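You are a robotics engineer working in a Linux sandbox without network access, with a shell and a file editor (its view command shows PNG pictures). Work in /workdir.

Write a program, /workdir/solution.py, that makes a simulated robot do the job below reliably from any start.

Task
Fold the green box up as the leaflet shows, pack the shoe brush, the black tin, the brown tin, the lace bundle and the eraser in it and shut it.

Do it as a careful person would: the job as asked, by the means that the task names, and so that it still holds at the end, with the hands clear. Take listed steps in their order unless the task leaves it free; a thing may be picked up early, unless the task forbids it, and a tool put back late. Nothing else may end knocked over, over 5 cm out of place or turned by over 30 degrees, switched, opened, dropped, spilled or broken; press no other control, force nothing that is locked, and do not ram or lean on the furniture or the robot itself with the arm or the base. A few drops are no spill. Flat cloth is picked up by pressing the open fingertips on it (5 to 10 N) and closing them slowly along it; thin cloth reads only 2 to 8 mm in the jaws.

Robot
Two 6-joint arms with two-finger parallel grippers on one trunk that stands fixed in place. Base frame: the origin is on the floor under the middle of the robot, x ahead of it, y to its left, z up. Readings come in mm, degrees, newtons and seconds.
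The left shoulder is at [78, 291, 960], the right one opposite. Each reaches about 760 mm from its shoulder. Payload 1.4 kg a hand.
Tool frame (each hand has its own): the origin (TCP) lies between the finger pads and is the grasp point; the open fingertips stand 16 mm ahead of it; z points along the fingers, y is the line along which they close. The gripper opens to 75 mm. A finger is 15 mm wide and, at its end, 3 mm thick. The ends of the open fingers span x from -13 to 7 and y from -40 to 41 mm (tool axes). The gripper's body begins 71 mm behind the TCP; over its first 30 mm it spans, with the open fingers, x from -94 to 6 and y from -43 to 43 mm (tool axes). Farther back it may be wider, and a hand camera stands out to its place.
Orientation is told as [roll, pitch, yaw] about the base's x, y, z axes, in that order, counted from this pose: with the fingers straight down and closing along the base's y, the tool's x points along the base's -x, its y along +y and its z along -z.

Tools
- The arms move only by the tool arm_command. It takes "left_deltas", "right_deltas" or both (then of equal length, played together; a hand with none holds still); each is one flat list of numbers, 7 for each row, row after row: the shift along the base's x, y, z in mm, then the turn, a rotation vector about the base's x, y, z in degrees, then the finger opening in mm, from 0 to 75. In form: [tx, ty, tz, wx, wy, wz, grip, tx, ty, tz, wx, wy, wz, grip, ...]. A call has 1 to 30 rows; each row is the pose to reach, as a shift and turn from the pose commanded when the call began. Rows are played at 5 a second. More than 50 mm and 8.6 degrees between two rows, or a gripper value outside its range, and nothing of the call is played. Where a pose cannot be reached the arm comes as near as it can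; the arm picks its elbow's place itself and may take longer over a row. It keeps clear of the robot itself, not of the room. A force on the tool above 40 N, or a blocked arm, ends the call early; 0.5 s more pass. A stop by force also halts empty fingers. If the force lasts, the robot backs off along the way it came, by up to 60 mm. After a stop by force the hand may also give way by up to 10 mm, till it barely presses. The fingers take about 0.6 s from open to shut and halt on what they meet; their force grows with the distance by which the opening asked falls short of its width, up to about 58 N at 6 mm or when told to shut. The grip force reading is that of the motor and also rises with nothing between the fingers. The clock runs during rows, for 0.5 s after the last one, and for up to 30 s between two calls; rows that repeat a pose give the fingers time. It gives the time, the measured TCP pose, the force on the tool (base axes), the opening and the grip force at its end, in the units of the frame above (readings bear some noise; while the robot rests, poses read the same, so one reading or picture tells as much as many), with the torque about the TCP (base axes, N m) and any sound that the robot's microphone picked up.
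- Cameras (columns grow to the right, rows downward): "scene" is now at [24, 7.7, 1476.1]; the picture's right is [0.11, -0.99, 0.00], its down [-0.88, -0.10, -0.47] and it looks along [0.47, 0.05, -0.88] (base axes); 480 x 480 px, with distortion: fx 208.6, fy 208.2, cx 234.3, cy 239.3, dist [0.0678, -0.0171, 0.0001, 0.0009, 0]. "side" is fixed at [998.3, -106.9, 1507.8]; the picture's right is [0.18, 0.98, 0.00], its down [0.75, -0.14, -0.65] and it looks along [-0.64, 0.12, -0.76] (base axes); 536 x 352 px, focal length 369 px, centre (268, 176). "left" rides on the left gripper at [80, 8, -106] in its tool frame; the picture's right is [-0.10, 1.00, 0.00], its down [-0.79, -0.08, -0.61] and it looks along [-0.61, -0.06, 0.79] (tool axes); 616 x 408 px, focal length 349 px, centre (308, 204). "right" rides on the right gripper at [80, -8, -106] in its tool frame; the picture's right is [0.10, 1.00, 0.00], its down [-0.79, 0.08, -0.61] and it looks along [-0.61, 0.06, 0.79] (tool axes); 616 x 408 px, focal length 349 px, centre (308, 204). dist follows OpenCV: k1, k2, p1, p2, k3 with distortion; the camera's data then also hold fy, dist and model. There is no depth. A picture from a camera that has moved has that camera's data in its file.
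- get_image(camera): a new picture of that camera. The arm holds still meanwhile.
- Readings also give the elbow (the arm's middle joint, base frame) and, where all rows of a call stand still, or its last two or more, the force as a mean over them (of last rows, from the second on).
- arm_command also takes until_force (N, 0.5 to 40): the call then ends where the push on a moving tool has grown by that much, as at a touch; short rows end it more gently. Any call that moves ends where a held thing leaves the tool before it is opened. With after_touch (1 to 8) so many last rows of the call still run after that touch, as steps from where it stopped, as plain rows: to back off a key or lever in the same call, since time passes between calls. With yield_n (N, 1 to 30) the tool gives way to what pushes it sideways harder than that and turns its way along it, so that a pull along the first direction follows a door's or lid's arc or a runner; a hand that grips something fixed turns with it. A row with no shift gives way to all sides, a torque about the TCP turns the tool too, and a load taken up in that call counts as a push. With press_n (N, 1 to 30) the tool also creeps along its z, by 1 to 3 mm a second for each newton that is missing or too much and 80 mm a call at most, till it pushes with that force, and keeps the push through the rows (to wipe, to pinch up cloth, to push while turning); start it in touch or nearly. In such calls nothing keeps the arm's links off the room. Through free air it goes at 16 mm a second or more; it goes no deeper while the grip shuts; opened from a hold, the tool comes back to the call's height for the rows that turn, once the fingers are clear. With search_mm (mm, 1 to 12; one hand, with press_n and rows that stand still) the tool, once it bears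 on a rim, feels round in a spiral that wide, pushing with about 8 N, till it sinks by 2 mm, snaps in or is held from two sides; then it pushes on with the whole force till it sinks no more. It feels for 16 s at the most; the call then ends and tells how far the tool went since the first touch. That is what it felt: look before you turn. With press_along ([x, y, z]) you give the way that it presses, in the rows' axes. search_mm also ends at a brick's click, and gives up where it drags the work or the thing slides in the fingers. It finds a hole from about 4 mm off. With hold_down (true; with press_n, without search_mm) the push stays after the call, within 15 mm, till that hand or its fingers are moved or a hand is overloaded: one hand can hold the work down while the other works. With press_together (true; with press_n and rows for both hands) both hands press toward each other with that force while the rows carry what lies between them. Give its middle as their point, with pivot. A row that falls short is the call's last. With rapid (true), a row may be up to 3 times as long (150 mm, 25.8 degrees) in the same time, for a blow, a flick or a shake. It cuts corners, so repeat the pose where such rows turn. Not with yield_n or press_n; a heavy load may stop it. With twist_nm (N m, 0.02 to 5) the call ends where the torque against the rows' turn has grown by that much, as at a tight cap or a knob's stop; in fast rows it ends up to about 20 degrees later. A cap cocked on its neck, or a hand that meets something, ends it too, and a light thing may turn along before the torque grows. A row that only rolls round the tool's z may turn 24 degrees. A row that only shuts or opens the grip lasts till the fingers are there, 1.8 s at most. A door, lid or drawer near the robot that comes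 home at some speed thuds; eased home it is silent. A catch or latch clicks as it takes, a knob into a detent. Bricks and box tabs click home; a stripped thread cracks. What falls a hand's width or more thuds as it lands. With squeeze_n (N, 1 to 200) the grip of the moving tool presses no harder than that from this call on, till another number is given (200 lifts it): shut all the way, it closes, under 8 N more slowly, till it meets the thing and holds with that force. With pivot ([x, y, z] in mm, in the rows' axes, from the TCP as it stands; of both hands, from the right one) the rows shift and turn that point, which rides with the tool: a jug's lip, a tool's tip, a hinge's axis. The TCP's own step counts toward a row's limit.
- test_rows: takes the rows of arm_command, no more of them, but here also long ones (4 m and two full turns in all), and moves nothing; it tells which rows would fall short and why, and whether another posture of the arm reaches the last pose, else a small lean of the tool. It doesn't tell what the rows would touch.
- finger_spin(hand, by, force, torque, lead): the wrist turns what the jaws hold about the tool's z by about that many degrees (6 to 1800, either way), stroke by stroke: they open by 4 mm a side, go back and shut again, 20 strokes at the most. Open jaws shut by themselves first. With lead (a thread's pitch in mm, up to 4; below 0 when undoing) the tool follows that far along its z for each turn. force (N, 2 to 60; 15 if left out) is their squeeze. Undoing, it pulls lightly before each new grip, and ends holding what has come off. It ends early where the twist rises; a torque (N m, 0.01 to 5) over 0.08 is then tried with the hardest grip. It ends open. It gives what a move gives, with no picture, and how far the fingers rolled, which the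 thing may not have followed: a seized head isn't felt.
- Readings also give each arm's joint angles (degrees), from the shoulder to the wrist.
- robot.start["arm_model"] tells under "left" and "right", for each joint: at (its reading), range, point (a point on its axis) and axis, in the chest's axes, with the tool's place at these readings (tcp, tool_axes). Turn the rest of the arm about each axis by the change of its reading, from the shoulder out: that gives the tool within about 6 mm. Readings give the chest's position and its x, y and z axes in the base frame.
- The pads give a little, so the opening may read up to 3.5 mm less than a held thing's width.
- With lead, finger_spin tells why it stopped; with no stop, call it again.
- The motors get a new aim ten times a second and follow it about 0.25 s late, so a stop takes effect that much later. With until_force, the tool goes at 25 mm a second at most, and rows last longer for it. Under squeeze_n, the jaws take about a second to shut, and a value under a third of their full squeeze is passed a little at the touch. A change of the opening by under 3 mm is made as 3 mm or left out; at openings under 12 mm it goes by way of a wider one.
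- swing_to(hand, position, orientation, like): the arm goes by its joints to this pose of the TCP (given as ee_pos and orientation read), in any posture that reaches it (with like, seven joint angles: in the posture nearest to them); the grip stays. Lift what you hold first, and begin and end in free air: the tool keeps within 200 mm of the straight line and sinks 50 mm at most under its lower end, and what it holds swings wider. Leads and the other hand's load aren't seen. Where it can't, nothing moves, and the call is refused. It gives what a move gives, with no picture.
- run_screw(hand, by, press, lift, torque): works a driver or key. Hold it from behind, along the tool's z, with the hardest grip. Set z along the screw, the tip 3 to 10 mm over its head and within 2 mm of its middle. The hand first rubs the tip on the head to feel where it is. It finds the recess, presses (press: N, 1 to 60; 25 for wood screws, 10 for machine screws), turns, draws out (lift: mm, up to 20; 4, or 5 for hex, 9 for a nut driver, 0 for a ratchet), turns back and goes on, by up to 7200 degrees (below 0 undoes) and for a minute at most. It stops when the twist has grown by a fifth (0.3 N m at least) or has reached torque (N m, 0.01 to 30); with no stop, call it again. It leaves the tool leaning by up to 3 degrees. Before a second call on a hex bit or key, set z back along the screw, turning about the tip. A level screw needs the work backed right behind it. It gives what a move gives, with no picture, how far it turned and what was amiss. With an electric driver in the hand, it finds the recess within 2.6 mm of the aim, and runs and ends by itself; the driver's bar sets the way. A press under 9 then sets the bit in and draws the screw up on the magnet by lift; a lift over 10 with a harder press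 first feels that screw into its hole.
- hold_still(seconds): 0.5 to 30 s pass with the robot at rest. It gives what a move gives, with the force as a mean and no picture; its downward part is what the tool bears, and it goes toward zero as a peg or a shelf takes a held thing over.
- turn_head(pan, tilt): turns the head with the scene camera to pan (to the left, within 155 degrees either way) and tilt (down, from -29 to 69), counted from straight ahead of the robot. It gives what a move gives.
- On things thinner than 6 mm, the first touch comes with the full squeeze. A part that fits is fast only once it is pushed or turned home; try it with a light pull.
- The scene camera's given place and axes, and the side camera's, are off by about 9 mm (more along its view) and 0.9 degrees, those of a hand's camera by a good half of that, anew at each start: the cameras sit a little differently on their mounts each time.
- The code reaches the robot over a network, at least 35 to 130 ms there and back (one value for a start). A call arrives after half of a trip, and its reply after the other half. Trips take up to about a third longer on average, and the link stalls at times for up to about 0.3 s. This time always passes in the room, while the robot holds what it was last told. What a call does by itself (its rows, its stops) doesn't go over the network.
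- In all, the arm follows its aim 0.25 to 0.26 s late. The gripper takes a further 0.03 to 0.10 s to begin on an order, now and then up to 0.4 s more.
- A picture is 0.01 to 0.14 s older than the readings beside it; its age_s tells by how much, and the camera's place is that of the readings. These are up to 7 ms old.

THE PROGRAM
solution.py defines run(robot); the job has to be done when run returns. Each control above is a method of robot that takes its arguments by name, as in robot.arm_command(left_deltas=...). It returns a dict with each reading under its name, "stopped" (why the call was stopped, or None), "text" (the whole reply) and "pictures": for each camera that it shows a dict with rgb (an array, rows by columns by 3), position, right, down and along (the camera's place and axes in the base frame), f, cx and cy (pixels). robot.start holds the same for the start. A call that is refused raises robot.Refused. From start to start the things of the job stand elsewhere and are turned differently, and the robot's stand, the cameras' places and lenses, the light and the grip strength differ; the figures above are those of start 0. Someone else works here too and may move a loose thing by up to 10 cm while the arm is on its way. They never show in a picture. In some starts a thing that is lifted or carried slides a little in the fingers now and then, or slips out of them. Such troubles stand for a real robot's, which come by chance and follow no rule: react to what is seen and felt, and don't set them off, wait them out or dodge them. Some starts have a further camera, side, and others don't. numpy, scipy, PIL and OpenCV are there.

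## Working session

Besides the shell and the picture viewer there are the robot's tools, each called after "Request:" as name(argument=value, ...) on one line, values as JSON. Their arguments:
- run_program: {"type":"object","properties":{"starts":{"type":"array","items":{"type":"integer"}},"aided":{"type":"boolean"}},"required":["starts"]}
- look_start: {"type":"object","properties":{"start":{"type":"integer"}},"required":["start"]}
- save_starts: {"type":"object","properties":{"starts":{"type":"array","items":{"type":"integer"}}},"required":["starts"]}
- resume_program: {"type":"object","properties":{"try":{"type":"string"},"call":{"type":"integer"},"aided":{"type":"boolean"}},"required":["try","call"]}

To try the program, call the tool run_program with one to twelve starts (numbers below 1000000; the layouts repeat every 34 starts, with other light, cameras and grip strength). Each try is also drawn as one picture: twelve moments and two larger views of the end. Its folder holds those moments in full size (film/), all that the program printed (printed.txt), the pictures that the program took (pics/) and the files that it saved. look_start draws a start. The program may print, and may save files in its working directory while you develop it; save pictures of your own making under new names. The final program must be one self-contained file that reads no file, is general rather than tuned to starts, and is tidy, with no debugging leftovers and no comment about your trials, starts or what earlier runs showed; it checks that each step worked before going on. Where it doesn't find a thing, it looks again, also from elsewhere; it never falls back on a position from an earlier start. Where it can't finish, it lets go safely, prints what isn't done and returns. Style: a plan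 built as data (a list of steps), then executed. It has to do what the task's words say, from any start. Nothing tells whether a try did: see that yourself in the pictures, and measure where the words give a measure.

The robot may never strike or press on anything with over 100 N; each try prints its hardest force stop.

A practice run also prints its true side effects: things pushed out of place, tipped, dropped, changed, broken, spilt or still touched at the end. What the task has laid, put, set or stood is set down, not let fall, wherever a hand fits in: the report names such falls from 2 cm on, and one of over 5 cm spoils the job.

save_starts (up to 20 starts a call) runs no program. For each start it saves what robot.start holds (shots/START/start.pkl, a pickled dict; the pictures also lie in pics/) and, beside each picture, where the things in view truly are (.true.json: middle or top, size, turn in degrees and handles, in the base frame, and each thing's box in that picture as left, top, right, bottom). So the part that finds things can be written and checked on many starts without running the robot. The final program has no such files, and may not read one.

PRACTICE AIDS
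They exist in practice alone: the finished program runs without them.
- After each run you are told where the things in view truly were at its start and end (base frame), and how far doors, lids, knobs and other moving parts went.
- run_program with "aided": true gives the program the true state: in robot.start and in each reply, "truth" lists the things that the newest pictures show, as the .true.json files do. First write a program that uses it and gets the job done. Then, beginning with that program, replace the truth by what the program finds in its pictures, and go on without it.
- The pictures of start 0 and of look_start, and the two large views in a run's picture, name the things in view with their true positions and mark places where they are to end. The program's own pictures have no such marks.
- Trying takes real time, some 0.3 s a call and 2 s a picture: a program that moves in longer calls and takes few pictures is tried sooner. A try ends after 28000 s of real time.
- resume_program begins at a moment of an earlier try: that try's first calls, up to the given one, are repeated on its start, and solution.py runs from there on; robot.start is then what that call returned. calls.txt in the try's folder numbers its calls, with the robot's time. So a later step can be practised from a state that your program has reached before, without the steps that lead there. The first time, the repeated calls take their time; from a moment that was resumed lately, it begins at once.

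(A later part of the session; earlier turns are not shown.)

Request:
resume_program(try="072_start3", call=697, aided=true)

```text
start 3: the program ran to its end; ended at 2154 s after 325 calls; force stops 0; side effects: none; picture: runs/077_start3/film.png
truly, at the start (base frame, mm): green box middle [342.0, 208.0, 741.0], turned 81.0 degrees; shoe brush middle [614.0, -18.0, 760.0], turned -44.0 degrees; green box inside top [340.0, 208.0, 743.0], turned 81.0 degrees; black tin middle [647.0, 82.0, 759.0], turned -44.0 degrees; brown tin middle [712.0, 19.0, 759.0], turned -44.0 degrees; lace bundle middle [515.0, -62.0, 758.0], turned -44.0 degrees; eraser middle [586.0, -130.0, 759.0], turned -44.0 degrees; green box back wall middle [225.0, 226.0, 741.0], turned to -0.0 degrees (shut 90.0, open 0.0); green box left side middle [322.0, 81.0, 741.0], turned to 0.0 degrees (shut 90.0, open 0.0); green box left back ear middle [206.0, 99.0, 741.0], turned to 0.0 degrees (shut 90.0, open 0.0); yellow left-foot shoe last middle [501.0, -627.0, 1074.0], turned 141.0 degrees; green box front wall middle [459.0, 189.0, 741.0], turned to -0.0 degrees (shut 90.0, open 0.0); green box right side middle [362.0, 334.0, 741.0], turned to 0.0 degrees (shut 90.0, open 0.0); green box left front ear middle [438.0, 63.0, 741.0], turned to -0.0 degrees (shut 90.0, open 0.0); green box right back ear middle [246.0, 352.0, 741.0], turned to 0.0 degrees (shut 90.0, open 0.0); green box lid middle [114.0, 243.0, 741.0], turned to -0.0 degrees (shut 90.0, open 0.0)
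truly, at the end (base frame, mm): green box middle [374.0, 170.0, 741.0], turned -162.0 degrees; shoe brush middle [614.0, -18.0, 760.0], turned -44.0 degrees; green box inside top [374.0, 168.0, 743.0], turned -162.0 degrees; black tin middle [647.0, 82.0, 759.0], turned -44.0 degrees; brown tin middle [712.0, 19.0, 759.0], turned -44.0 degrees; lace bundle middle [515.0, -62.0, 758.0], turned -44.0 degrees; eraser middle [586.0, -130.0, 759.0], turned -44.0 degrees; green box wall top middle [346.0, 254.0, 795.0], turned to 79.0 degrees (shut 90.0, open 0.0); green box front wall middle [345.0, 257.0, 768.0], turned to 89.6 degrees (shut 90.0, open 0.0); green box right front ear middle [277.0, 230.0, 769.0], turned to 89.6 degrees (shut 90.0, open 0.0); green box inner wall middle [347.0, 250.0, 770.0], turned to 100.0 degrees (shut 90.0, open 0.0); green box left front ear middle [414.0, 276.0, 767.0], turned to 89.6 degrees (shut 90.0, open 0.0); yellow duster middle [334.0, 701.0, 756.0], its own corners [[372.0, 807.0, 741.0], [433.0, 709.0, 741.0], [413.0, 637.0, 771.0], [252.0, 625.0, 741.0]], 36% lying open; yellow left-foot shoe last middle [501.0, -627.0, 1074.0], turned 141.0 degrees; box leaflet middle [565.0, 453.0, 873.0], turned -50.0 degrees; yellow right-foot shoe last middle [593.0, -536.0, 1074.0], turned 144.0 degrees
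truly, parts that move: green box back wall turns from 90 (shut) to 0 (open) degrees: -0 at the start, -1.2 to 75.9 on the way, 34 at the end; green box left side turns from 90 (shut) to 0 (open) degrees: 0 at the start, 0 to 146.3 on the way, 91.4 at the end; green box left back ear turns from 90 (shut) to 0 (open) degrees: 0 at the start, -12.2 to 148.5 on the way, 88 at the end; green box front wall turns from 90 (shut) to 0 (open) degrees: -0 at the start, -0 to 91.9 on the way, 89.6 at the end; green box right side turns from 90 (shut) to 0 (open) degrees: 0 at the start, 0 to 146.7 on the way, 88.7 at the end; green box left front ear turns from 90 (shut) to 0 (open) degrees: -0 at the start, -27.8 to 145.8 on the way, 89.6 at the end; green box right back ear turns from 90 (shut) to 0 (open) degrees: 0 at the start, -27.9 to 145.8 on the way, 86.3 at the end; green box lid turns from 90 (shut) to 0 (open) degrees: -0 at the start, -2 to 41.8 on the way, 17.8 at the end
stopped at 15: could not pack the shoe brush t=2154 real=741
```

```bash
cd /workdir; cut -c1-160 runs/077*/log.txt | head -90
```

```text
15 pack the shoe brush #697 t=1636 real=0 cpu=1 rows=0
   miss shoe  p1
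   spot black p1 [ -8. -23.] 0
   spot brown p1 [-8. -6.] 0
   spot lace  p1 [-6. -6.] -1
   miss shoe  p2
   miss shoe  p3
   miss shoe  p4
   miss shoe  p5
   miss shoe  p6
   miss shoe  p7
   miss shoe  p8
   miss shoe  p9
   miss shoe  p10
   miss shoe  p11
   miss shoe  p12
   miss shoe  p13
   miss shoe  p14
   miss shoe  p15
   miss shoe  p16
   miss shoe  p17
   miss shoe  p18
   miss shoe  p19
   miss shoe  p20
   miss shoe  p21
   miss shoe  p22
   miss shoe  p23
   miss shoe  p24
pack the shoe brush: the shoe brush is nowhere to be seen
  #758 see 0.95 p28 [ 374.  170. -162.] e [-5. -4.  1.] 
   miss shoe  p29
   miss shoe  p30
   miss shoe  p31
   miss shoe  p32
   miss shoe  p33
   miss shoe  p34
   miss shoe  p35
   miss shoe  p36
   miss shoe  p37
   miss shoe  p38
   miss shoe  p39
   miss shoe  p40
   miss shoe  p41
   miss shoe  p42
   miss shoe  p43
   miss shoe  p44
   miss shoe  p45
   miss shoe  p46
   miss shoe  p47
   miss shoe  p48
   miss shoe  p49
   miss shoe  p50
   miss shoe  p51
   miss shoe  p52
pack the shoe brush: the shoe brush is nowhere to be seen
   miss shoe  p57
   miss shoe  p58
   miss shoe  p59
   miss shoe  p60
   miss shoe  p61
   miss shoe  p62
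   miss shoe  p63
   miss shoe  p64
   miss shoe  p65
   miss shoe  p66
   miss shoe  p67
   miss shoe  p68
   miss shoe  p69
   miss shoe  p70
   miss shoe  p71
   spot shoe  p72 [-372.  122.] -21
   miss shoe  p73
pack the shoe brush: the shoe brush is not where it should be
   miss shoe  p78
   miss shoe  p79
   miss shoe  p80
   miss shoe  p81
   miss shoe  p82
   miss shoe  p83
   miss shoe  p84
   miss shoe  p85
   miss shoe  p86
   miss shoe  p87
   miss shoe  p88
   miss shoe  p89
   miss shoe  p90
   miss shoe  p91
   miss shoe  p92
   miss shoe  p93
   miss shoe  p94
```

```bash
cd /workdir && wc -c src/* && cat src/a_geometry.py src/b_arm.py src/c_box.py
```

```text
  2271 src/a_geometry.py
  9402 src/b_arm.py
  4570 src/c_box.py
 12029 src/d_motion.py
 21137 src/e_sight.py
 10738 src/f_watching.py
 18526 src/g_folding.py
 17737 src/h_strokes.py
  8272 src/i_packing.py
 15088 src/j_job.py
  2525 src/k_plan.py
122295 total
import collections
import contextlib
import copy
import functools
import itertools
import re

import cv2
import numpy as np
from scipy.interpolate import interp1d
from scipy.ndimage import map_coordinates
from scipy.optimize import least_squares
from scipy.spatial import ConvexHull
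from scipy.spatial.distance import cdist
from scipy.spatial.transform import Rotation

# Lengths are in mm, angles in degrees, forces in N and moments in N m.
X, Y, Z = np.eye(3)
TABLE = 740.0


class Trouble(Exception):
    """A step cannot be done as things stand."""


def sin(a):
    return np.sin(np.radians(a))


def cos(a):
    return np.cos(np.radians(a))


def atan2(y, x):
    return np.degrees(np.arctan2(y, x))


def wrap(a):
    return (a + 180) % 360 - 180


def norm(v):
    return np.sqrt(np.square(v).sum(-1))


def unit(v):
    v = np.asarray(v, float)
    return v / np.maximum(norm(v), 1e-9)[..., None]


def dot(a, b):
    return (a * b).sum(-1)


def cross(a, b):
    return a[..., [1, 2, 0]] * b[..., [2, 0, 1]] - a[..., [2, 0, 1]] * b[..., [1, 2, 0]]


def rot(w):
    """Rotation matrices of rotation vectors."""
    w = np.radians(w)
    return cv2.Rodrigues(w)[0] if w.ndim == 1 else Rotation.from_rotvec(w).as_matrix()


def yawed(a):
    """Rotation matrices about the vertical."""
    c, s, o = cos(a), sin(a), np.zeros_like(a)
    return np.stack([c, -s, o, s, c, o, o, o, o + 1], -1).reshape(*np.shape(a), 3, 3)


def rotvec(R):
    return Rotation.from_matrix(R).as_rotvec(degrees=True)


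def apply(R, v):
    return (R @ np.asarray(v, float)[..., None])[..., 0]


def spread(a, b, step):
    """From a to b, both included, in steps of at most this size."""
    return np.linspace(a, b, int(np.ceil(abs(b - a) / step)) + 1)


def attitude(fingers, camera):
    """The tool's axes with the fingers pointing one way and the camera's side turned toward another."""
    z = unit(fingers)
    x = unit(camera - z * dot(z, np.asarray(camera, float))[..., None])
    return np.stack([x, cross(z, x), z], -1)


def leaning(lean, toward, roll):
    """Fingers down with the camera's side at azimuth roll, then tipped to point toward an azimuth."""
    return rot(lean * np.array([sin(toward), -cos(toward), 0])) @ attitude(-Z, np.array([cos(roll), sin(roll), 0]))
# ---------------------------------------------------------------- the arms

SOFTNESS = np.array([.716, .716, .716, 5.2, 5.2, 5.2])   # a joint's give, degrees per N m
FLEX = np.array([.05, .05, .03, .3, .3, .1])             # give that the motors do not read
PLAY = np.array([0, 0, 0, .15, .15, .3])
TIP = np.array([0, 0, 16.])
# Balls that cover the hand (x, y, z, radius); a finger's y counts from its pad.
FINGER_BALLS = np.array([[0, 1, 11, 6], [-3, 2, 0, 9], [-4, 4, -15, 11], [-23, 3, -15, 10], [-3, 10, -35, 12],
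                         [-48, 5, -35, 12], [-3, 17, -57, 12], [-45, 16, -57, 15], [-85, 17, -57, 13]], float)
BODY_BALLS = np.array([[-12, 24, -86, 16], [-12, -24, -86, 16], [-78, 20, -86, 18], [-78, -20, -86, 18],
                       [-44, 0, -120, 29], [-44, 0, -155, 31], [88, 0, -120, 17], [55, 0, -118, 9], [22, 0, -118, 9]], float)
RADII = np.r_[np.repeat(FINGER_BALLS[:, 3], 2), BODY_BALLS[:, 3], 29, 31, 31, 48, 41, 36, 36, 40, 55, 40, 40, 40]


def hand_balls(p, R, grip):
    grip = np.broadcast_to(grip, p.shape[:-1])[..., None, None]
    sides = np.tile([[1, 1, 1], [1, -1, 1]], (len(FINGER_BALLS), 1))
    fingers = (np.repeat(FINGER_BALLS[:, :3], 2, 0) + grip / 2 * Y) * sides
    return p[..., None, :] + np.concatenate([fingers, BODY_BALLS[:, :3] + 0 * grip], -2) @ np.swapaxes(R, -1, -2)


def finger_rim():
    """Points along the edges of one finger whose pad lies at y = 0."""
    edges = [[(6.5, 2.3, 16), (6.5, 6, -2), (6.5, 13, -25), (6.5, 25, -52)], [(6.5, 0, 16), (6.5, 0, -52)],
             [(-6, 2.3, 16), (-64, 6, -42), (-94, 25, -52)], [(-6, 0, 16), (-64, 0, -42), (-94, 0, -52)]]
    return np.concatenate([np.linspace(a, b, int(norm(np.subtract(b, a)) / 1.5)) for e in edges for a, b in zip(e, e[1:])])


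RIM = finger_rim()


def fingers(grip):
    return np.r_[RIM + grip / 2 * Y, (RIM + grip / 2 * Y) * [1, -1, 1]]


def lowest(R, points):
    """The middle of those points of the tool that would touch a table first."""
    height = points @ R[2]
    return points[height < height.min() + .3].mean(0)


PRESSES = np.array([leaning(lean, toward, roll) for lean in (0, 15, 28, 40, 52)
                    for toward in range(0, 360, 30 if lean else 360) for roll in range(0, 360, 30)])
PRESS_TIPS = np.array([lowest(R, fingers(0)) for R in PRESSES])


def tool_pose(reply, name):
    turn = Rotation.from_euler("xyz", reply[name + "_orientation"], degrees=True)
    return np.array(reply[name + "_ee_pos"]), turn.as_matrix() * [-1, 1, -1]


def camera_pose(data):
    return np.array(data["position"], float), rot(rotvec(np.array([data["right"], data["down"], data["along"]]).T))


class Arm:
    """Kinematics of one arm in the angles azimuth, shoulder, elbow, wrist pitch, wrist swing and roll.

    The motors' readings differ from the true angles; `errors` holds the joints' offsets (0:6), the shift of
    the arm's foot (6:9), of its camera (9:12), the camera's turn (12:15), and extra flex and play (15:27).
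    """

    def __init__(self, name, start):
        model, used = start["arm_model"][name], [0, 1, 3, 4, 5, 6]
        origin, axes = np.array(start["chest position"]), np.array(start["chest axes"])
        point, axis = np.array(model["point"])[used] @ axes + origin, np.array(model["axis"])[used] @ axes
        tcp, R = model["tcp"] @ axes + origin, rot(rotvec((model["tool_axes"] @ axes).T))
        wrist = point[5] + R[:, 2] * dot(point[4] - point[5], R[:, 2])
        self.name = name
        self.foot = np.r_[point[0, :2], point[1, 2]]
        self.lengths = norm(np.diff([self.foot, *point[1:4], wrist], axis=0))
        self.wrist = (wrist - tcp) @ R
        now = self.angles(tcp, R)
        sign = np.sign(dot(self.chain(now)[3], axis))[:, None]
        spans = np.array(model["range"])[used] - np.array(model["at"])[used, None]
        self.low, self.high = np.sort(now[:, None] + sign * spans).T
        self.errors = np.zeros(27)
        (p, R), (eye, view) = tool_pose(start, name), camera_pose(start["pictures"][name])
        self.mount = (eye - p) @ R, R.T @ view

    def chain(self, a):
        """The tool's place and axes, and a point and the axis of each joint."""
        o = np.zeros_like(a[..., 0])
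        out, across = np.stack([cos(a[..., 0]), sin(a[..., 0]), o], -1), np.stack([-sin(a[..., 0]), cos(a[..., 0]), o], -1)
        points, pitch = [self.foot + 0 * out, self.foot + self.lengths[0] * out], o
        for i in (1, 2, 3):
            pitch = pitch + a[..., i]
            link = cos(pitch)[..., None] * out - sin(pitch)[..., None] * Z
            points.append(points[-1] + self.lengths[i] * link)
        swing = sin(pitch)[..., None] * out + cos(pitch)[..., None] * Z
        z = cos(a[..., 4:5]) * link + sin(a[..., 4:5]) * across
        side = cos(a[..., 4:5]) * across - sin(a[..., 4:5]) * link
        c, s = cos(a[..., 5:]), sin(a[..., 5:])
        R = np.stack([s * side - c * swing, c * side + s * swing, z], -1)
        return (points[4] - R @ self.wrist, R, np.stack(points + points[-1:], -2),
                np.stack([Z + 0 * out, across, across, across, swing, z], -2))

    def angles(self, p, R):
        """The angles for a pose of the tool, NaN where it is too far."""
        w, z = p + R @ self.wrist - self.foot, R[..., 2]
        azimuth = atan2(w[..., 1], w[..., 0])
        o = np.zeros_like(azimuth)
        out, across = np.stack([cos(azimuth), sin(azimuth), o], -1), np.stack([-sin(azimuth), cos(azimuth), o], -1)
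        swing, pitch = np.degrees(np.arcsin(np.clip(dot(z, across), -1, 1))), atan2(-z[..., 2], dot(z, out))
        offset, upper, fore, link = self.lengths
        r, down = dot(w, out) - offset - link * cos(pitch), -w[..., 2] - link * sin(pitch)
        bend = (r * r + down * down - upper ** 2 - fore ** 2) / (2 * upper * fore)
        elbow = np.degrees(np.arccos(np.where(abs(bend) < 1, bend, np.nan)))
        shoulder = atan2(down, r) - atan2(fore * sin(elbow), upper + fore * cos(elbow))
        along = cos(pitch)[..., None] * out - sin(pitch)[..., None] * Z
        side = cos(swing)[..., None] * across - sin(swing)[..., None] * along
        roll = atan2(dot(R[..., 1], cross(along, across)), dot(R[..., 1], side))
        return np.stack([azimuth, shoulder, elbow, wrap(pitch - shoulder - elbow), swing, roll], -1)

    def torques(self, a, wrench):
        """The joint torques with which the tool exerts a force and a moment about the TCP."""
        p, _, points, axes = self.chain(a)
        return dot(axes, cross((p[..., None, :] - points) / 1000, wrench[..., None, :3]) + wrench[..., None, 3:])

    def weight(self, a):
        """The torques of the arm's own weight."""
        p, R, points, axes = self.chain(a)
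        masses = [(1.5, 1, points[..., 1:3, :].mean(-2)), (1., 2, points[..., 2:4, :].mean(-2)),
                  (.9, 3, points[..., 4, :]), (.7, 5, p + R @ np.array([-40, 0, -100.]))]
        return sum(dot(axes, cross(c[..., None, :] - points, -.0098 * m * Z)) * (np.arange(6) <= last)
                   for m, last, c in masses)

    def misreading(self, a, errors=None, weight=None):
        """The true angles less those that are read."""
        e, t = self.errors if errors is None else errors, self.weight(a) if weight is None else weight
        return e[:6] + (FLEX + e[15:21]) * t + (PLAY + e[21:]) * np.tanh(10 * t)

    def solve(self, p, R):
        """The true angles that truly put the tool there."""
        return self.angles(p - self.errors[6:9], R)

    def pose(self, a):
        p, R = self.chain(a)[:2]
        return p + self.errors[6:9], R

    def camera(self, read, errors, weight=None):
        """The true place and axes of the hand's camera at these readings."""
        p, R = self.chain(read + self.misreading(read, errors, weight))[:2]
        return p + errors[6:9] + R @ (self.mount[0] + errors[9:12]), R @ rot(errors[12:15]) @ self.mount[1]

    def aim(self, a, torques=0):
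        """The angles to command for true angles while the joints push with these torques."""
        return a - self.misreading(a) + (SOFTNESS + FLEX) * torques

    def room(self, a):
        """Degrees left to the nearest end of a joint, or to the stretched elbow."""
        left = np.minimum(np.minimum(a - self.low, self.high - a).min(-1), a[..., 2] - 15)
        return np.nan_to_num(left, nan=-99)

    def slack(self, a, aim):
        """How many mm farther the command could lie off the arm before the arm counts as blocked."""
        return np.minimum(140 - norm(self.chain(aim)[0] - self.chain(a - self.misreading(a))[0]),
                          6 * (14.4 - abs(aim - a + self.misreading(a)).max(-1)))

    def balls(self, a, grip):
        """The middles of the balls that cover the hand and the arm; RADII go with them."""
        p, R, points, axes = self.chain(a)
        shoulder, elbow, fore, wrist = (points[..., i, :] for i in (1, 2, 3, 4))
        link, swing = unit(wrist - fore), axes[..., 4, :]
        bow = cross(axes[..., 3, :], unit(elbow - fore))
        links = [wrist + 38 * swing, wrist + 73 * swing + 3 * link, wrist + 70 * swing - 22 * link, fore + 8 * link,
                 *(fore + (elbow - fore) * t + bow * b for t, b in ((.1, 15), (.3, 25), (.5, 30), (.7, 32), (.95, 25))),
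                 *(elbow + (shoulder - elbow) * t for t in (.25, .5, .75))]
        return np.concatenate([hand_balls(p, R, grip), np.stack(links, -2)], -2) + self.errors[6:9]
# ---------------------------------------------------------------- the box

CARD = 3.0


def rectangle(u, v0, v1):
    return [(-u, v0), (u, v0), (u, v1), (-u, v1)]


def blank():
    """Each panel of the flat blank: its parent, the way out from its crease, the crease's distance, its outline.

    u runs from the base's middle to the right side, v to the lid. Folding the base tips the box onto its back.
    """
    tabs = [(-95.5, -203.3), (-73, -203.3), (-72, -206.3), (-41, -206.3), (-40, -203.3)]
    panels = {
        "base": (None, -Y, -91.5, rectangle(101.5, -91.5, 91.5)),
        "front": ("base", -Y, 91.5, rectangle(101.5, -144.5, -91.5)),
        "top": ("front", -Y, 144.5, [(-98.3, -151.5), (98.3, -151.5), (101.5, -144.5), (-101.5, -144.5)]),
        "inner": ("top", -Y, 151.5, tabs + [(-u, v) for u, v in tabs[::-1]] + [(98.3, -151.5), (-98.3, -151.5)]),
        "back": ("base", Y, 91.5, rectangle(101.5, 91.5, 144.5)),
        "lid": ("back", Y, 144.5, rectangle(97, 144.5, 317.5)),
        "tuck": ("lid", Y, 317.5, [(-92, 317.5), (92, 317.5), (80, 362), (-80, 362)]),
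    }
    ear = np.array([(104.5, 88), (152.3, 88), (152.3, 129), (143, 148), (104.5, 148)])
    wing = np.array([(97, 150), (106, 152.5), (113, 157), (124, 169), (132, 181.5), (141.7, 200), (141.7, 293.5),
                     (97, 310.5)])
    for side, s in (("left", -1), ("right", 1)):
        panels[side] = ("base", s * X, 101.5, np.array([(101.5, -88), (154.4, -88), (154.4, 88), (101.5, 88)]) * [s, 1])
        panels[side + " front ear"] = (side, -Y, 88, ear * [s, -1])
        panels[side + " back ear"] = (side, Y, 88, ear * [s, 1])
        panels[side + " wing"] = ("lid", s * X, 97, wing * [s, 1])
    return {name: (*p[:3], np.c_[p[3], np.zeros(len(p[3]))]) for name, p in panels.items()}


PANELS = blank()
AXES = {name: cross(panel[1], Z) for name, panel in PANELS.items()}
EDGES = {name: np.concatenate([np.linspace(a, b, int(norm(b - a) / 40) + 1, endpoint=False)
                               for a, b in zip(p[3], np.roll(p[3], -1, 0))]) for name, p in PANELS.items()}


def family(name):
    """A panel and all that hangs on it."""
    names = [name]
    for other, panel in PANELS.items():
        if panel[0] in names:
            names.append(other)
    return names


class Box:
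    """Where the box stands and how far each crease is folded."""

    def __init__(self, x, y, yaw, folds=()):
        self.x, self.y, self.yaw = self.where = np.array([x, y, yaw], float)
        self.folds = {**dict.fromkeys(PANELS, 0.), **dict(folds)}
        self.R, self.origin = rot(yaw * Z), np.array([x, y, TABLE])
        self.frames = {None: (self.R, self.origin + CARD / 2 * Z)}
        for name, (parent, out, distance, _) in PANELS.items():
            R, t = self.frames[parent]
            turned = R @ rot(AXES[name] * self.folds[name])
            self.frames[name] = turned, t + (R - turned) @ out * distance

    def folded(self, folds):
        return Box(self.x, self.y, self.yaw, {**self.folds, **folds})

    def place(self, point):
        """A point given in u, v and the height over the table."""
        return self.origin + apply(self.R, point)

    def on(self, name, point):
        """Where a point of the flat blank is now; its third value counts inward from the card's middle."""
        R, t = self.frames[name]
        return t + apply(R, point)

    def crease(self, name):
        """A point on a panel's crease and the axis about which it folds."""
        return self.on(name, PANELS[name][1] * PANELS[name][2]), self.frames[name][0] @ AXES[name]

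    def changed(self, change):
        """The box with its x, y, yaw and then each of its folds changed by so much."""
        return Box(*(self.where + change[:3]), {name: self.folds[name] + c for name, c in zip(PANELS, change[3:])})

    def rim(self):
        """Points along the edges of all panels."""
        return np.concatenate([self.on(name, points) for name, points in EDGES.items()])

    def carried(self, points, places):
        """Where these points would be if the box stood at each of the places (x, y, yaw)."""
        turn = yawed(places[:, 2] - self.yaw)
        return (points - self.origin) @ turn.swapaxes(1, 2) + (places * [1, 1, 0] + TABLE * Z)[:, None]

    def blocks(self, without=()):
        """The panels as obstacles."""
        spans = {name: (p[3].min(0), p[3].max(0)) for name, p in PANELS.items() if name not in without}
        return [(self.on(name, (a + b) / 2), self.frames[name][0], (b - a + CARD * Z) / 2) for name, (a, b) in spans.items()]
```

```bash
cd /workdir && cat src/e_sight.py
```

```text
# ---------------------------------------------------------------- seeing

def marks():
    """Points along the outlines: their panel, place, way along the edge, way out of the panel, and if the edge is cut."""
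    found = []
    for i, (name, (_, _, _, corners)) in enumerate(PANELS.items()):
        hinges = [p for other, p in PANELS.items() if name in (other, p[0])]
        for a, b in zip(corners, np.roll(corners, -1, 0)):
            along = unit(b - a)
            out = cross(along, Z) * np.sign(dot(cross(along, Z), a - corners.mean(0)))
            cut = all(abs(np.array([a, b]) @ p[1] - p[2]).max() > .1 for p in hinges)
            found += [(i, a + t * along, along, out, cut) for t in spread(4, norm(b - a) - 4, 6) if norm(b - a) > 11]
    return [np.array(column) for column in zip(*found)]


MARK_PANELS, MARKS, MARK_ALONG, MARK_OUT, MARK_CUT = marks()
CARRIES = np.array([[other in family(name) for name in PANELS] for other in PANELS])
BORDERS = np.array([np.resize(ConvexHull(panel[3][:, :2]).equations, (8, 3)) for panel in PANELS.values()])
GRAIN = 4   # pixels to a cell of the coarse pictures


def ramp(value, low, high):
    return np.clip((value - low) / (high - low), 0, 1)


def logarithmic(rgb):
    return np.log(cv2.GaussianBlur(rgb.astype(np.float32), (0, 0), .7) + 5)


def wood_samples(rgb):
    """The colours of some pixels that show wood, less what they would be in white light."""
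    colours = logarithmic(rgb)[::6, ::6].reshape(-1, 3)
    r, g, b = colours.T
    return colours[(abs(r - b - .5) < .25) & (abs(r - g - .17) < .15) & (g > 4.5)] - np.float32([.155, 0, -.28])


class Picture:
    """A picture with its camera's true place and axes, and with what the robot itself hides marked out."""

    def __init__(self, data, eye, axes, white, balls, fingers=()):
        self.eye, self.axes, self.rgb = eye, axes, data["rgb"]
        self.f, self.centre = data["f"], np.array([data["cx"], data["cy"]]) - .5
        if "dist" in data:
            seen, plain = (np.c_[np.diag([self.f, fy, 0])[:, :2], [*self.centre, 1]] for fy in (data["fy"], self.f))
            self.rgb = cv2.undistort(self.rgb, seen, np.array(data["dist"], float), None, plain)
        self.colours = r, g, b = np.moveaxis(logarithmic(self.rgb) - white, 2, 0)
        self.green = ramp(np.minimum(g - r, g - b + .15), .04, .3)
        height, width = r.shape
        cells = np.stack(np.meshgrid(np.arange(width // GRAIN), np.arange(height // GRAIN)), -1)
        rays = self.rays((cells + .5) * GRAIN - .5)
        radii, far = np.resize(RADII, len(balls)) + 8, norm(balls - eye)
        hidden = (rays @ (balls - eye).T > np.sqrt(np.maximum(far ** 2 - radii ** 2, 0)) + 1e6 * (far < radii)).any(-1)
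        sides = (BEAM[0] + np.array([[-1], [1]]) * (BEAM[2] + 10) - eye) / (rays[..., None, :] + 1e-9)
        hidden = np.uint8(hidden | (np.maximum(sides.min(-2).max(-1), 0) < sides.max(-2).min(-1)))
        for points in fingers:
            cv2.fillConvexPoly(hidden, cv2.convexHull(np.int32(self.pixels(points) / GRAIN)), 1)
        clear = np.float32(1 - cv2.dilate(hidden, np.ones((5, 5) if len(fingers) else (1, 1))))
        self.clear = cv2.resize(clear, (width, height))
        self.votes = (2 * cv2.resize(self.green, clear.shape[::-1], interpolation=cv2.INTER_AREA) - 1) * clear
        self.doubt = np.repeat([1, .25], 3)   # how far the camera may be shifted and turned from where it is taken to be
        self.slip, self.certainty = np.zeros(6), np.zeros((6, 6))

    def pixels(self, points):
        local = (points - self.eye) @ self.axes
        return self.centre + self.f * local[..., :2] / np.maximum(local[..., 2:], 10)

    def rays(self, pixels):
        return unit(np.concatenate([(pixels - self.centre) / self.f, np.ones_like(pixels[..., :1])], -1)) @ self.axes.T

    def at(self, layer, pixels):
        return map_coordinates(layer, [pixels[..., 1], pixels[..., 0]], order=1)

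    def focus(self):
        """A point ahead of the camera, about where a hand's fingers are."""
        return self.eye + 130 * self.axes[:, 2]

    def nudge(self, twist):
        turn, focus = rot(twist[3:]), self.focus()
        self.eye, self.axes, self.slip = focus + twist[:3] + turn @ (self.eye - focus), turn @ self.axes, self.slip + twist

    def agreement(self, box):
        """How many more cells are green than not where this box would be seen."""
        shape = np.zeros_like(self.votes)
        for name, points in EDGES.items():
            cv2.fillPoly(shape, [np.int32(8 * ((self.pixels(box.on(name, points)) + .5) / GRAIN - .5))], 1, shift=3)
        return np.vdot(shape, self.votes)

    def visible(self, box):
        """The marks at which green should end: their panels, places, pixels and the way out of the green."""
        R, t = (np.array(part) for part in zip(*(box.frames[name] for name in PANELS)))
        eyes = apply(R.swapaxes(1, 2), self.eye - t)
        faces, axes = np.sign(eyes[:, 2]) * CARD / 2, R[MARK_PANELS]
        points, out = t[MARK_PANELS] + apply(axes, MARKS + faces[MARK_PANELS, None] * Z), apply(axes, MARK_OUT)
        pixels, far = self.pixels(points), norm(points - self.eye)
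        normals = unit(self.pixels(points + apply(axes, MARK_ALONG)) - pixels)[:, ::-1] * [1, -1]
        widths = dot(self.pixels(points + out) - pixels, normals)
        normals *= np.sign(widths)[:, None]
        rays = self.rays(pixels + normals * np.array([-3, 2, 5])[:, None, None])[:, None] @ R
        depths = (faces - eyes[:, 2])[:, None] / (rays[..., 2] + 1e-9)
        hits = eyes[:, None, :2] + depths[..., None] * rays[..., :2]
        met = (hits @ BORDERS[..., :2].swapaxes(1, 2) + BORDERS[:, None, :, 2]).max(-1) < 1.5
        depths = np.where(met & (depths > 0) & (np.arange(len(R))[:, None] != MARK_PANELS), depths, np.inf).min(1)
        cut = MARK_CUT & (dot(out, self.eye - points) * CARD * self.f / far ** 2 > 1.3)
        good = (depths[:2].min(0) > far + 1) & (cut | np.isinf(depths[1:].min(0))) & (abs(widths) > .2 * self.f / far)
        good &= (self.at(self.clear, pixels) > .9) & ((points - self.eye) @ self.axes[:, 2] > 40)
        return MARK_PANELS[good], points[good], pixels[good], normals[good]

    def edges(self, box, reach):
        """How far out from its marks the green really ends, and how a change of the box or the camera moves them."""
        panels, points, pixels, normals = self.visible(box)
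        steps, rows = np.arange(-reach - 3, reach + 3.1, .5), np.arange(len(points))
        lines = pixels[:, None] + steps[:, None] * normals[:, None]
        green, clear = self.at(self.green, lines), self.at(self.clear, lines) > .5
        sums = np.cumsum(green, 1)
        inside, outside = (sums[:, 5:-7] - sums[:, :-12]) / 5, (sums[:, 11:-1] - sums[:, 6:-6]) / 5
        drops = (inside - outside) * clear[:, :-12] * clear[:, 12:] * (inside > .55)
        best = (drops * np.exp(-.4 * (steps[6:-6] / reach) ** 2)).argmax(1)
        slopes = np.maximum(-np.diff(green, axis=1), 0)[rows[:, None], best[:, None] + np.arange(2, 10)]
        offsets = steps[best + 6] + slopes @ np.linspace(-1.75, 1.75, 8) / (slopes.sum(1) + 1e-6)
        depth = (points - self.eye) @ self.axes[:, 2]
        pull = np.c_[self.f * normals, -dot(normals, pixels - self.centre)] @ self.axes.T / depth[:, None]
        origins, axes = (np.array(part) for part in zip((box.origin, Z), *map(box.crease, PANELS)))
        turns = np.radians(dot(pull[:, None], cross(axes, points[:, None] - origins)))
        turns[:, 1:] *= CARRIES[panels]
        moves = np.c_[pull[:, :2], turns, -pull, -np.radians(cross(points - self.focus(), pull))]
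        return np.where(drops[rows, best] > .25, offsets, np.inf), moves


def place_roughly(box, pictures, loose=(), step=32):
    """The box moved, and its loose folds turned, till it covers the green in the pictures best."""
    def rating(change):
        now = box.changed(change)
        return areas @ [picture.agreement(now) for picture in pictures] - 4 * abs(change[3:]).sum() - 4 * norm(change[:3])

    areas = np.array([(GRAIN * norm(box.origin - picture.eye) / picture.f) ** 2 for picture in pictures])
    moves = np.eye(3 + len(PANELS))
    best = 0 * moves[0]
    slides = [np.r_[box.R[:2, :2] @ m[:2], m[2], best[3:]] for m in
              np.array([(1, 0, 0), (0, 1, 0), (0, 0, .4), (.7, 0, .3), (-.7, 0, .3)]) for m in (m, -m)]
    while step >= 2:
        if step in (32, 8):
            for i in (3 + list(PANELS).index(name) for name in loose):
                angles = np.r_[0, np.arange(0, 105, 6) - box.folds[list(PANELS)[i - 3]]]
                best = max((best + (a - best[i]) * moves[i] for a in angles), key=rating)
        for _ in range(8):
            better = max([best] + [best + step * slide for slide in slides], key=rating)
            if better is best:
                break
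            best = better
        step //= 2
    return box.changed(best)


def fit(box, pictures, freedom, reaches=(12, 12, 8, 8, 5, 5, 3, 3)):
    """The box, and each camera, moved within their freedom onto the edges.

    Also gives the share of marks that found an edge, and the doubt that is left about each fold.
    """
    count = len(freedom)
    priors, change = np.concatenate([freedom] + [picture.doubt for picture in pictures]) ** -2., np.zeros(count)
    for reach in reaches:
        matrix = np.diag(priors)
        vector, found = -priors * np.concatenate([change] + [picture.slip for picture in pictures]), []
        for i, picture in enumerate(pictures):
            offsets, moves = picture.edges(box.changed(change), reach)
            weighted = moves.T * .4 / (1 + (offsets / max(reach / 3, 1)) ** 2) / max(reach / 4, 1) ** 2
            columns = np.r_[:count, count + 6 * i:count + 6 * i + 6]
            matrix[np.ix_(columns, columns)] += weighted @ moves
            vector[columns] += weighted @ np.nan_to_num(offsets, posinf=0)
            picture.certainty = (weighted @ moves)[count:, count:]
            found.append(abs(offsets) < 2)
        step = np.linalg.solve(matrix, vector)
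        change += step[:count]
        for picture, twist in zip(pictures, step[count:].reshape(-1, 6)):
            picture.nudge(twist)
    found = np.concatenate(found)
    return box.changed(change), found.sum() / (len(found) + 10), dict(zip(PANELS, np.diag(np.linalg.inv(matrix))[3:] ** .5))


def freedom(shift, turn, fold=.01, loose=()):
    return np.array([shift, shift, turn, .01] + [15 if name in loose else fold for name in list(PANELS)[1:]])


def locate(picture, box):
    """Move a camera whose place is only roughly known till the box's edges fit; gives the share of them that do."""
    seen = place_roughly(box, [picture], step=16)
    turn = box.R @ seen.R.T
    picture.eye, picture.axes = box.origin + turn @ (picture.eye - seen.origin), turn @ picture.axes
    picture.doubt, doubt = np.repeat([20, 4], 3), picture.doubt
    share = fit(box, [picture], freedom(.01, .01), np.ceil(np.geomspace(picture.f / 14, 3, 14)))[1]
    picture.doubt, picture.slip = doubt, np.zeros(6)
    return share


FINGER_EDGE = np.array([(6.5, 43.5, -2), (6.5, 40.1, 14.8), (6.5, 39.3, 16), (6.5, 37.7, 16), (-5.5, 37.5, 16), (-24, 37.5, -2.5)])
FINGER_ENDS = np.array([(6.5, -38.5, 16), (6.5, 38.5, 16)])


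def fingertips(hand, pictures):
    """The pixels at which a hand's camera shows the ends of the open fingers."""
    camera, ends = copy.copy(pictures[0]), []
    camera.eye, camera.axes = hand.mount
    roots = [cv2.GaussianBlur(np.sqrt(picture.rgb.astype(np.float32)).sum(2), (0, 0), .8) for picture in pictures]
    slopes = [(cv2.Sobel(root, -1, 1, 0), cv2.Sobel(root, -1, 0, 1)) for root in roots]
    for side, end in zip((-1, 1), FINGER_ENDS):
        corners = camera.pixels(FINGER_EDGE * [1, side, 1])
        points, normals = (np.array(part) for part in zip(*(
            (a + (b - a) * t, side * unit(b - a)[::-1] * [-1, 1]) for a, b in zip(corners, corners[1:])
            for count in [int(min(norm(b - a), 14))] for t in (np.arange(count) + .5) / count)))
        best = np.zeros(2)
        for span in (np.arange(-32, 33), np.linspace(-1.2, 1.2, 17)):
            shifts = best + np.array(list(itertools.product(span, span)))
            pixels = shifts[:, None] + points
            contrast = sum(np.clip(camera.at(across, pixels) * normals[:, 0] + camera.at(down, pixels) * normals[:, 1], -30, 45)
                           for across, down in slopes)
            best = shifts[contrast.sum(1).argmax()]
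        ends.append(camera.pixels(end) + best)
    return np.array(ends)


def calibrate(views, touches, box):
    """Fit the arms' errors to pictures located on the blank and to touches of it; gives the blank where it then is."""
    sigmas = np.r_[1.2, [2.5] * 5, 10, 10, 3, [4] * 3, [.5] * 3, .01, .04, .04, .2, .2, .01, [.15] * 6]
    known = []
    for hand, pictures in views.items():
        reads, focus, axes = (np.array(part) for part in zip(*((p.read, p.focus(), p.axes) for p in pictures)))
        spreads = [np.linalg.inv(p.certainty + 1e-4 * np.eye(6)) + np.diag(np.repeat([.7, .22], 3) ** 2) for p in pictures]
        known.append((hand, copy.copy(pictures[0]), reads, hand.weight(reads), focus, axes,
                      np.linalg.inv(np.linalg.cholesky(spreads)), fingertips(hand, pictures)))

    def residuals(x):
        out, turn = [x[:3] / [9, 9, 1]], rot(x[2] * Z)
        for errors, (hand, camera, reads, weight, focus, axes, scales, ends) in zip(x[3:].reshape(2, 27), known):
            eyes, views = hand.camera(reads, errors, weight)
            misses = np.c_[eyes + 130 * views[..., 2] - (focus - box.origin) @ turn.T - box.origin - x[:3] * [1, 1, 0],
                           rotvec(views @ (turn @ axes).swapaxes(1, 2))]
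            camera.eye, camera.axes = hand.mount[0] + errors[9:12], rot(errors[12:15]) @ hand.mount[1]
            out += [apply(scales, misses).ravel(), 2 * (camera.pixels(FINGER_ENDS) - ends).ravel(), errors / sigmas]
            for read, tip in touches[hand]:
                p, R = hand.chain(read + hand.misreading(read, errors))[:2]
                out.append([2 * ((p + R @ tip)[2] + errors[8] - TABLE - CARD)])
        return np.concatenate(out)

    result = least_squares(residuals, np.zeros(57), loss="soft_l1", f_scale=2)
    for hand, errors in zip(views, result.x[3:].reshape(2, 27)):
        hand.errors, hand.target = errors, hand.target - hand.misreading(hand.read) + hand.misreading(hand.read, errors)
    return Box(*(box.where + result.x[:3]))


def grid(middle, size, scale, yaw=0.):
    """Points on the level plane around a point: rows run along x, columns along y."""
    span = np.arange(-size, size + 1, scale)
    return middle + np.stack(np.meshgrid(span, span, 0, indexing="ij"), -1)[:, :, 0] @ yawed(yaw).T


def from_above(picture, layer, points):
    return np.float32(picture.at(layer * picture.clear, picture.pixels(points)))


def match(shapes, middle, scale, yaws):
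    """Where weighted outlines (map, corners, weight) fit their maps best: the mean rating, and x, y and yaw."""
    half = int(max(norm(corners[:, :2]).max() for _, corners, _ in shapes) / scale) + 2
    maps = {id(plane): plane for plane, _, _ in shapes}

    def rate(yaw):
        stamps = {key: np.zeros((2 * half + 1,) * 2, np.float32) for key in maps}
        for plane, corners, weight in shapes:
            cells = corners[:, :2] @ yawed(yaw)[:2, :2].T / scale + half
            cv2.fillPoly(stamps[id(plane)], [np.int32(8 * cells[:, ::-1])], weight, shift=3)
        rating = sum(cv2.filter2D(maps[key], -1, stamp, borderType=cv2.BORDER_CONSTANT) for key, stamp in stamps.items())
        cell = np.array(np.unravel_index(rating.argmax(), rating.shape))
        return rating.max() / sum(abs(stamp).sum() for stamp in stamps.values()), *(middle[:2] + scale * (cell - len(rating) // 2)), yaw

    best = max(map(rate, yaws))
    if len(yaws) > 1:
        best = max(map(rate, best[3] + (yaws[1] - yaws[0]) * np.linspace(-.6, .6, 7)))
    return best[0], np.array(best[1:])


def band(a, b, width):
    """A level strip along the line from a to b, on its left side or, with a width below 0, on its right."""
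    a, b = np.array([a, b], float)
    side = width * unit(b - a)[::-1] * [-1, 1]
    return np.array([a, b, b + side, a + side])


def find_blank(picture):
    middle = np.array([400, 100, TABLE])
    green = from_above(picture, 2 * picture.green - 1, grid(middle, 600, 6))
    rating, where = match([(green, panel[3], 1) for panel in PANELS.values()], middle, 6, np.arange(0, 360, 6.))
    return Box(*where) if rating > .25 else None


# The table's own axes begin at its near right corner and run to the right and away from the robot.
TABLE_OUTLINE = np.array([(-1000, 0), (0, 0), (0, 345), (165, 345), (165, 715), (-100, 715)])


def woodiness(picture):
    r, g, b = picture.colours
    return ramp(r - b, .16, .32) * ramp(g, -.6, -.3)


def find_table(picture, near):
    """The place and the axes of the table's near right corner."""
    wood = from_above(picture, 2 * woodiness(picture) - 1, grid(near, 1000, 5))
    strips = [(wood, band(a, b, 25 * side), side) for side in (-1, 1) for a, b in zip(TABLE_OUTLINE, TABLE_OUTLINE[1:])]
    rating, (x, y, yaw) = match(strips, near, 5, np.arange(-130, 20, 3.))
    return rating, np.array([x, y, TABLE]), yawed(yaw)


def find_leaflet(picture, corner, axes):
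    """The place and the axes of the middle of the leaflet's foot."""
    r, g, b = picture.colours
    near = corner + axes @ [-500, 400, 0]
    white, wood = (from_above(picture, 2 * layer - 1, grid(near, 360, 4))
                   for layer in (ramp(r - b, .25, .12) * ramp(g, -.1, .1), woodiness(picture)))
    foot = band((-210, 0), (210, 0), 30)
    x, y, yaw = match([(wood, band((-240, -22), (240, -22), 60), 1), (white, foot, 1), (wood, foot, -1)],
                      near, 4, atan2(axes[1, 0], axes[0, 0]) + np.arange(-21, 22, 3.))[1]
    return np.array([x, y, TABLE]), yawed(yaw)


# The length, width and height of each of the goods, and the middle height of the part that shows its colour.
GOODS = {"shoe brush": (110, 34, 23, 19), "black tin": (55, 55, 20, 12), "brown tin": (55, 55, 20, 12),
         "lace bundle": (74, 24, 17, 10), "eraser": (50, 30, 20, 10)}


def outline(name, place, yaw):
    """Points around the foot of one of the goods."""
    length, width = GOODS[name][:2]
    turns = np.arange(0, 360, 30.)
    points = np.c_[cos(turns), sin(turns), 0 * turns]
    if length != width:
        points = np.clip(2 * points, -1, 1)
    return place + points * [length / 2, width / 2, 0] @ yawed(yaw).T


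def as_block(name, place, yaw, margin=0):
    half = np.array(GOODS[name][:3]) / 2
    return place + half * Z, yawed(yaw), half * ([.9, .9, 1] if half[0] == half[1] else 1) + margin


def likeness(picture, name):
    """How much each pixel looks like one of the goods."""
    r, g, b = picture.colours
    if name == "black tin":
        return ramp(g, -.3, -.75) * ramp(abs(r - g - .04), .24, .16)
    if name == "brown tin":
        return ramp(r - g, .22, .36) * ramp(g - b, .22, .34) * ramp(g, 0, -.25)
    if name == "lace bundle":
        return np.maximum(ramp(r - g, .25, .42) * ramp(g - b, .38, .28), .6 * ramp(g, -.2, 0) * ramp(abs(r - b - .1), .22, .14) * ramp(r - g, -.1, -.03))
    if name == "eraser":
        return ramp(g - b, .45, .65) * ramp(r - g, .42, .32) * ramp(r - g, -.1, 0)
    return ramp(g, -.45, .25) ** 2 * ramp(abs(r - g - .17), .14, .08) * ramp(abs(g - b - .36), .24, .16)


def find_good(picture, name, near, size, possible):
    """How well one of the goods stands out on all sides, somewhere around a point on its support; its place and yaw."""
    length, width, _, height = GOODS[name]
    scale, layer, round_one = 2 if size < 200 else 4, likeness(picture, name), length == width
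    inside, yaws = np.array([length, width]) * (.8 if round_one else .92), np.arange(0, 90, 30.) if round_one else np.arange(0, 180, 9.)

    def mean(plane, sides):
        return cv2.blur(plane, tuple(2 * np.int32(sides[::-1] / scale / 2) + 1), borderType=cv2.BORDER_CONSTANT)

    def rate(points):
        plane, seen = (from_above(picture, part, points + height * Z) for part in (layer, 1))
        around = [np.roll(mean(plane + .4 * (1 - seen), np.where(np.arange(2) == axis, 10, inside)), side * round((extent / 2 + 9) / scale), axis)
                  for axis, extent in enumerate((length, width)) for side in (-1, 1)]
        return (mean(plane, inside) - (np.max(around, 0) + np.mean(around, 0)) / 2) * (norm(points - near) < size)

    places = np.array([grid(near, size + length / 2 + 20, scale, yaw) for yaw in yaws])
    ratings = np.array([rate(points) for points in places])
    ratings[ratings > .1] *= possible(places[ratings > .1])
    best = ratings >= .85 * ratings.max()
    ratings, places, yaws = ratings[best], places[best], yaws[best.nonzero()[0]]
    weights = (ratings - ratings.min() + 1e-3) * (norm(places - places[ratings.argmax()]) < 20)
    return ratings.max(), weights @ places / weights.sum(), atan2(weights @ sin(2 * yaws), weights @ cos(2 * yaws)) / 2
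```

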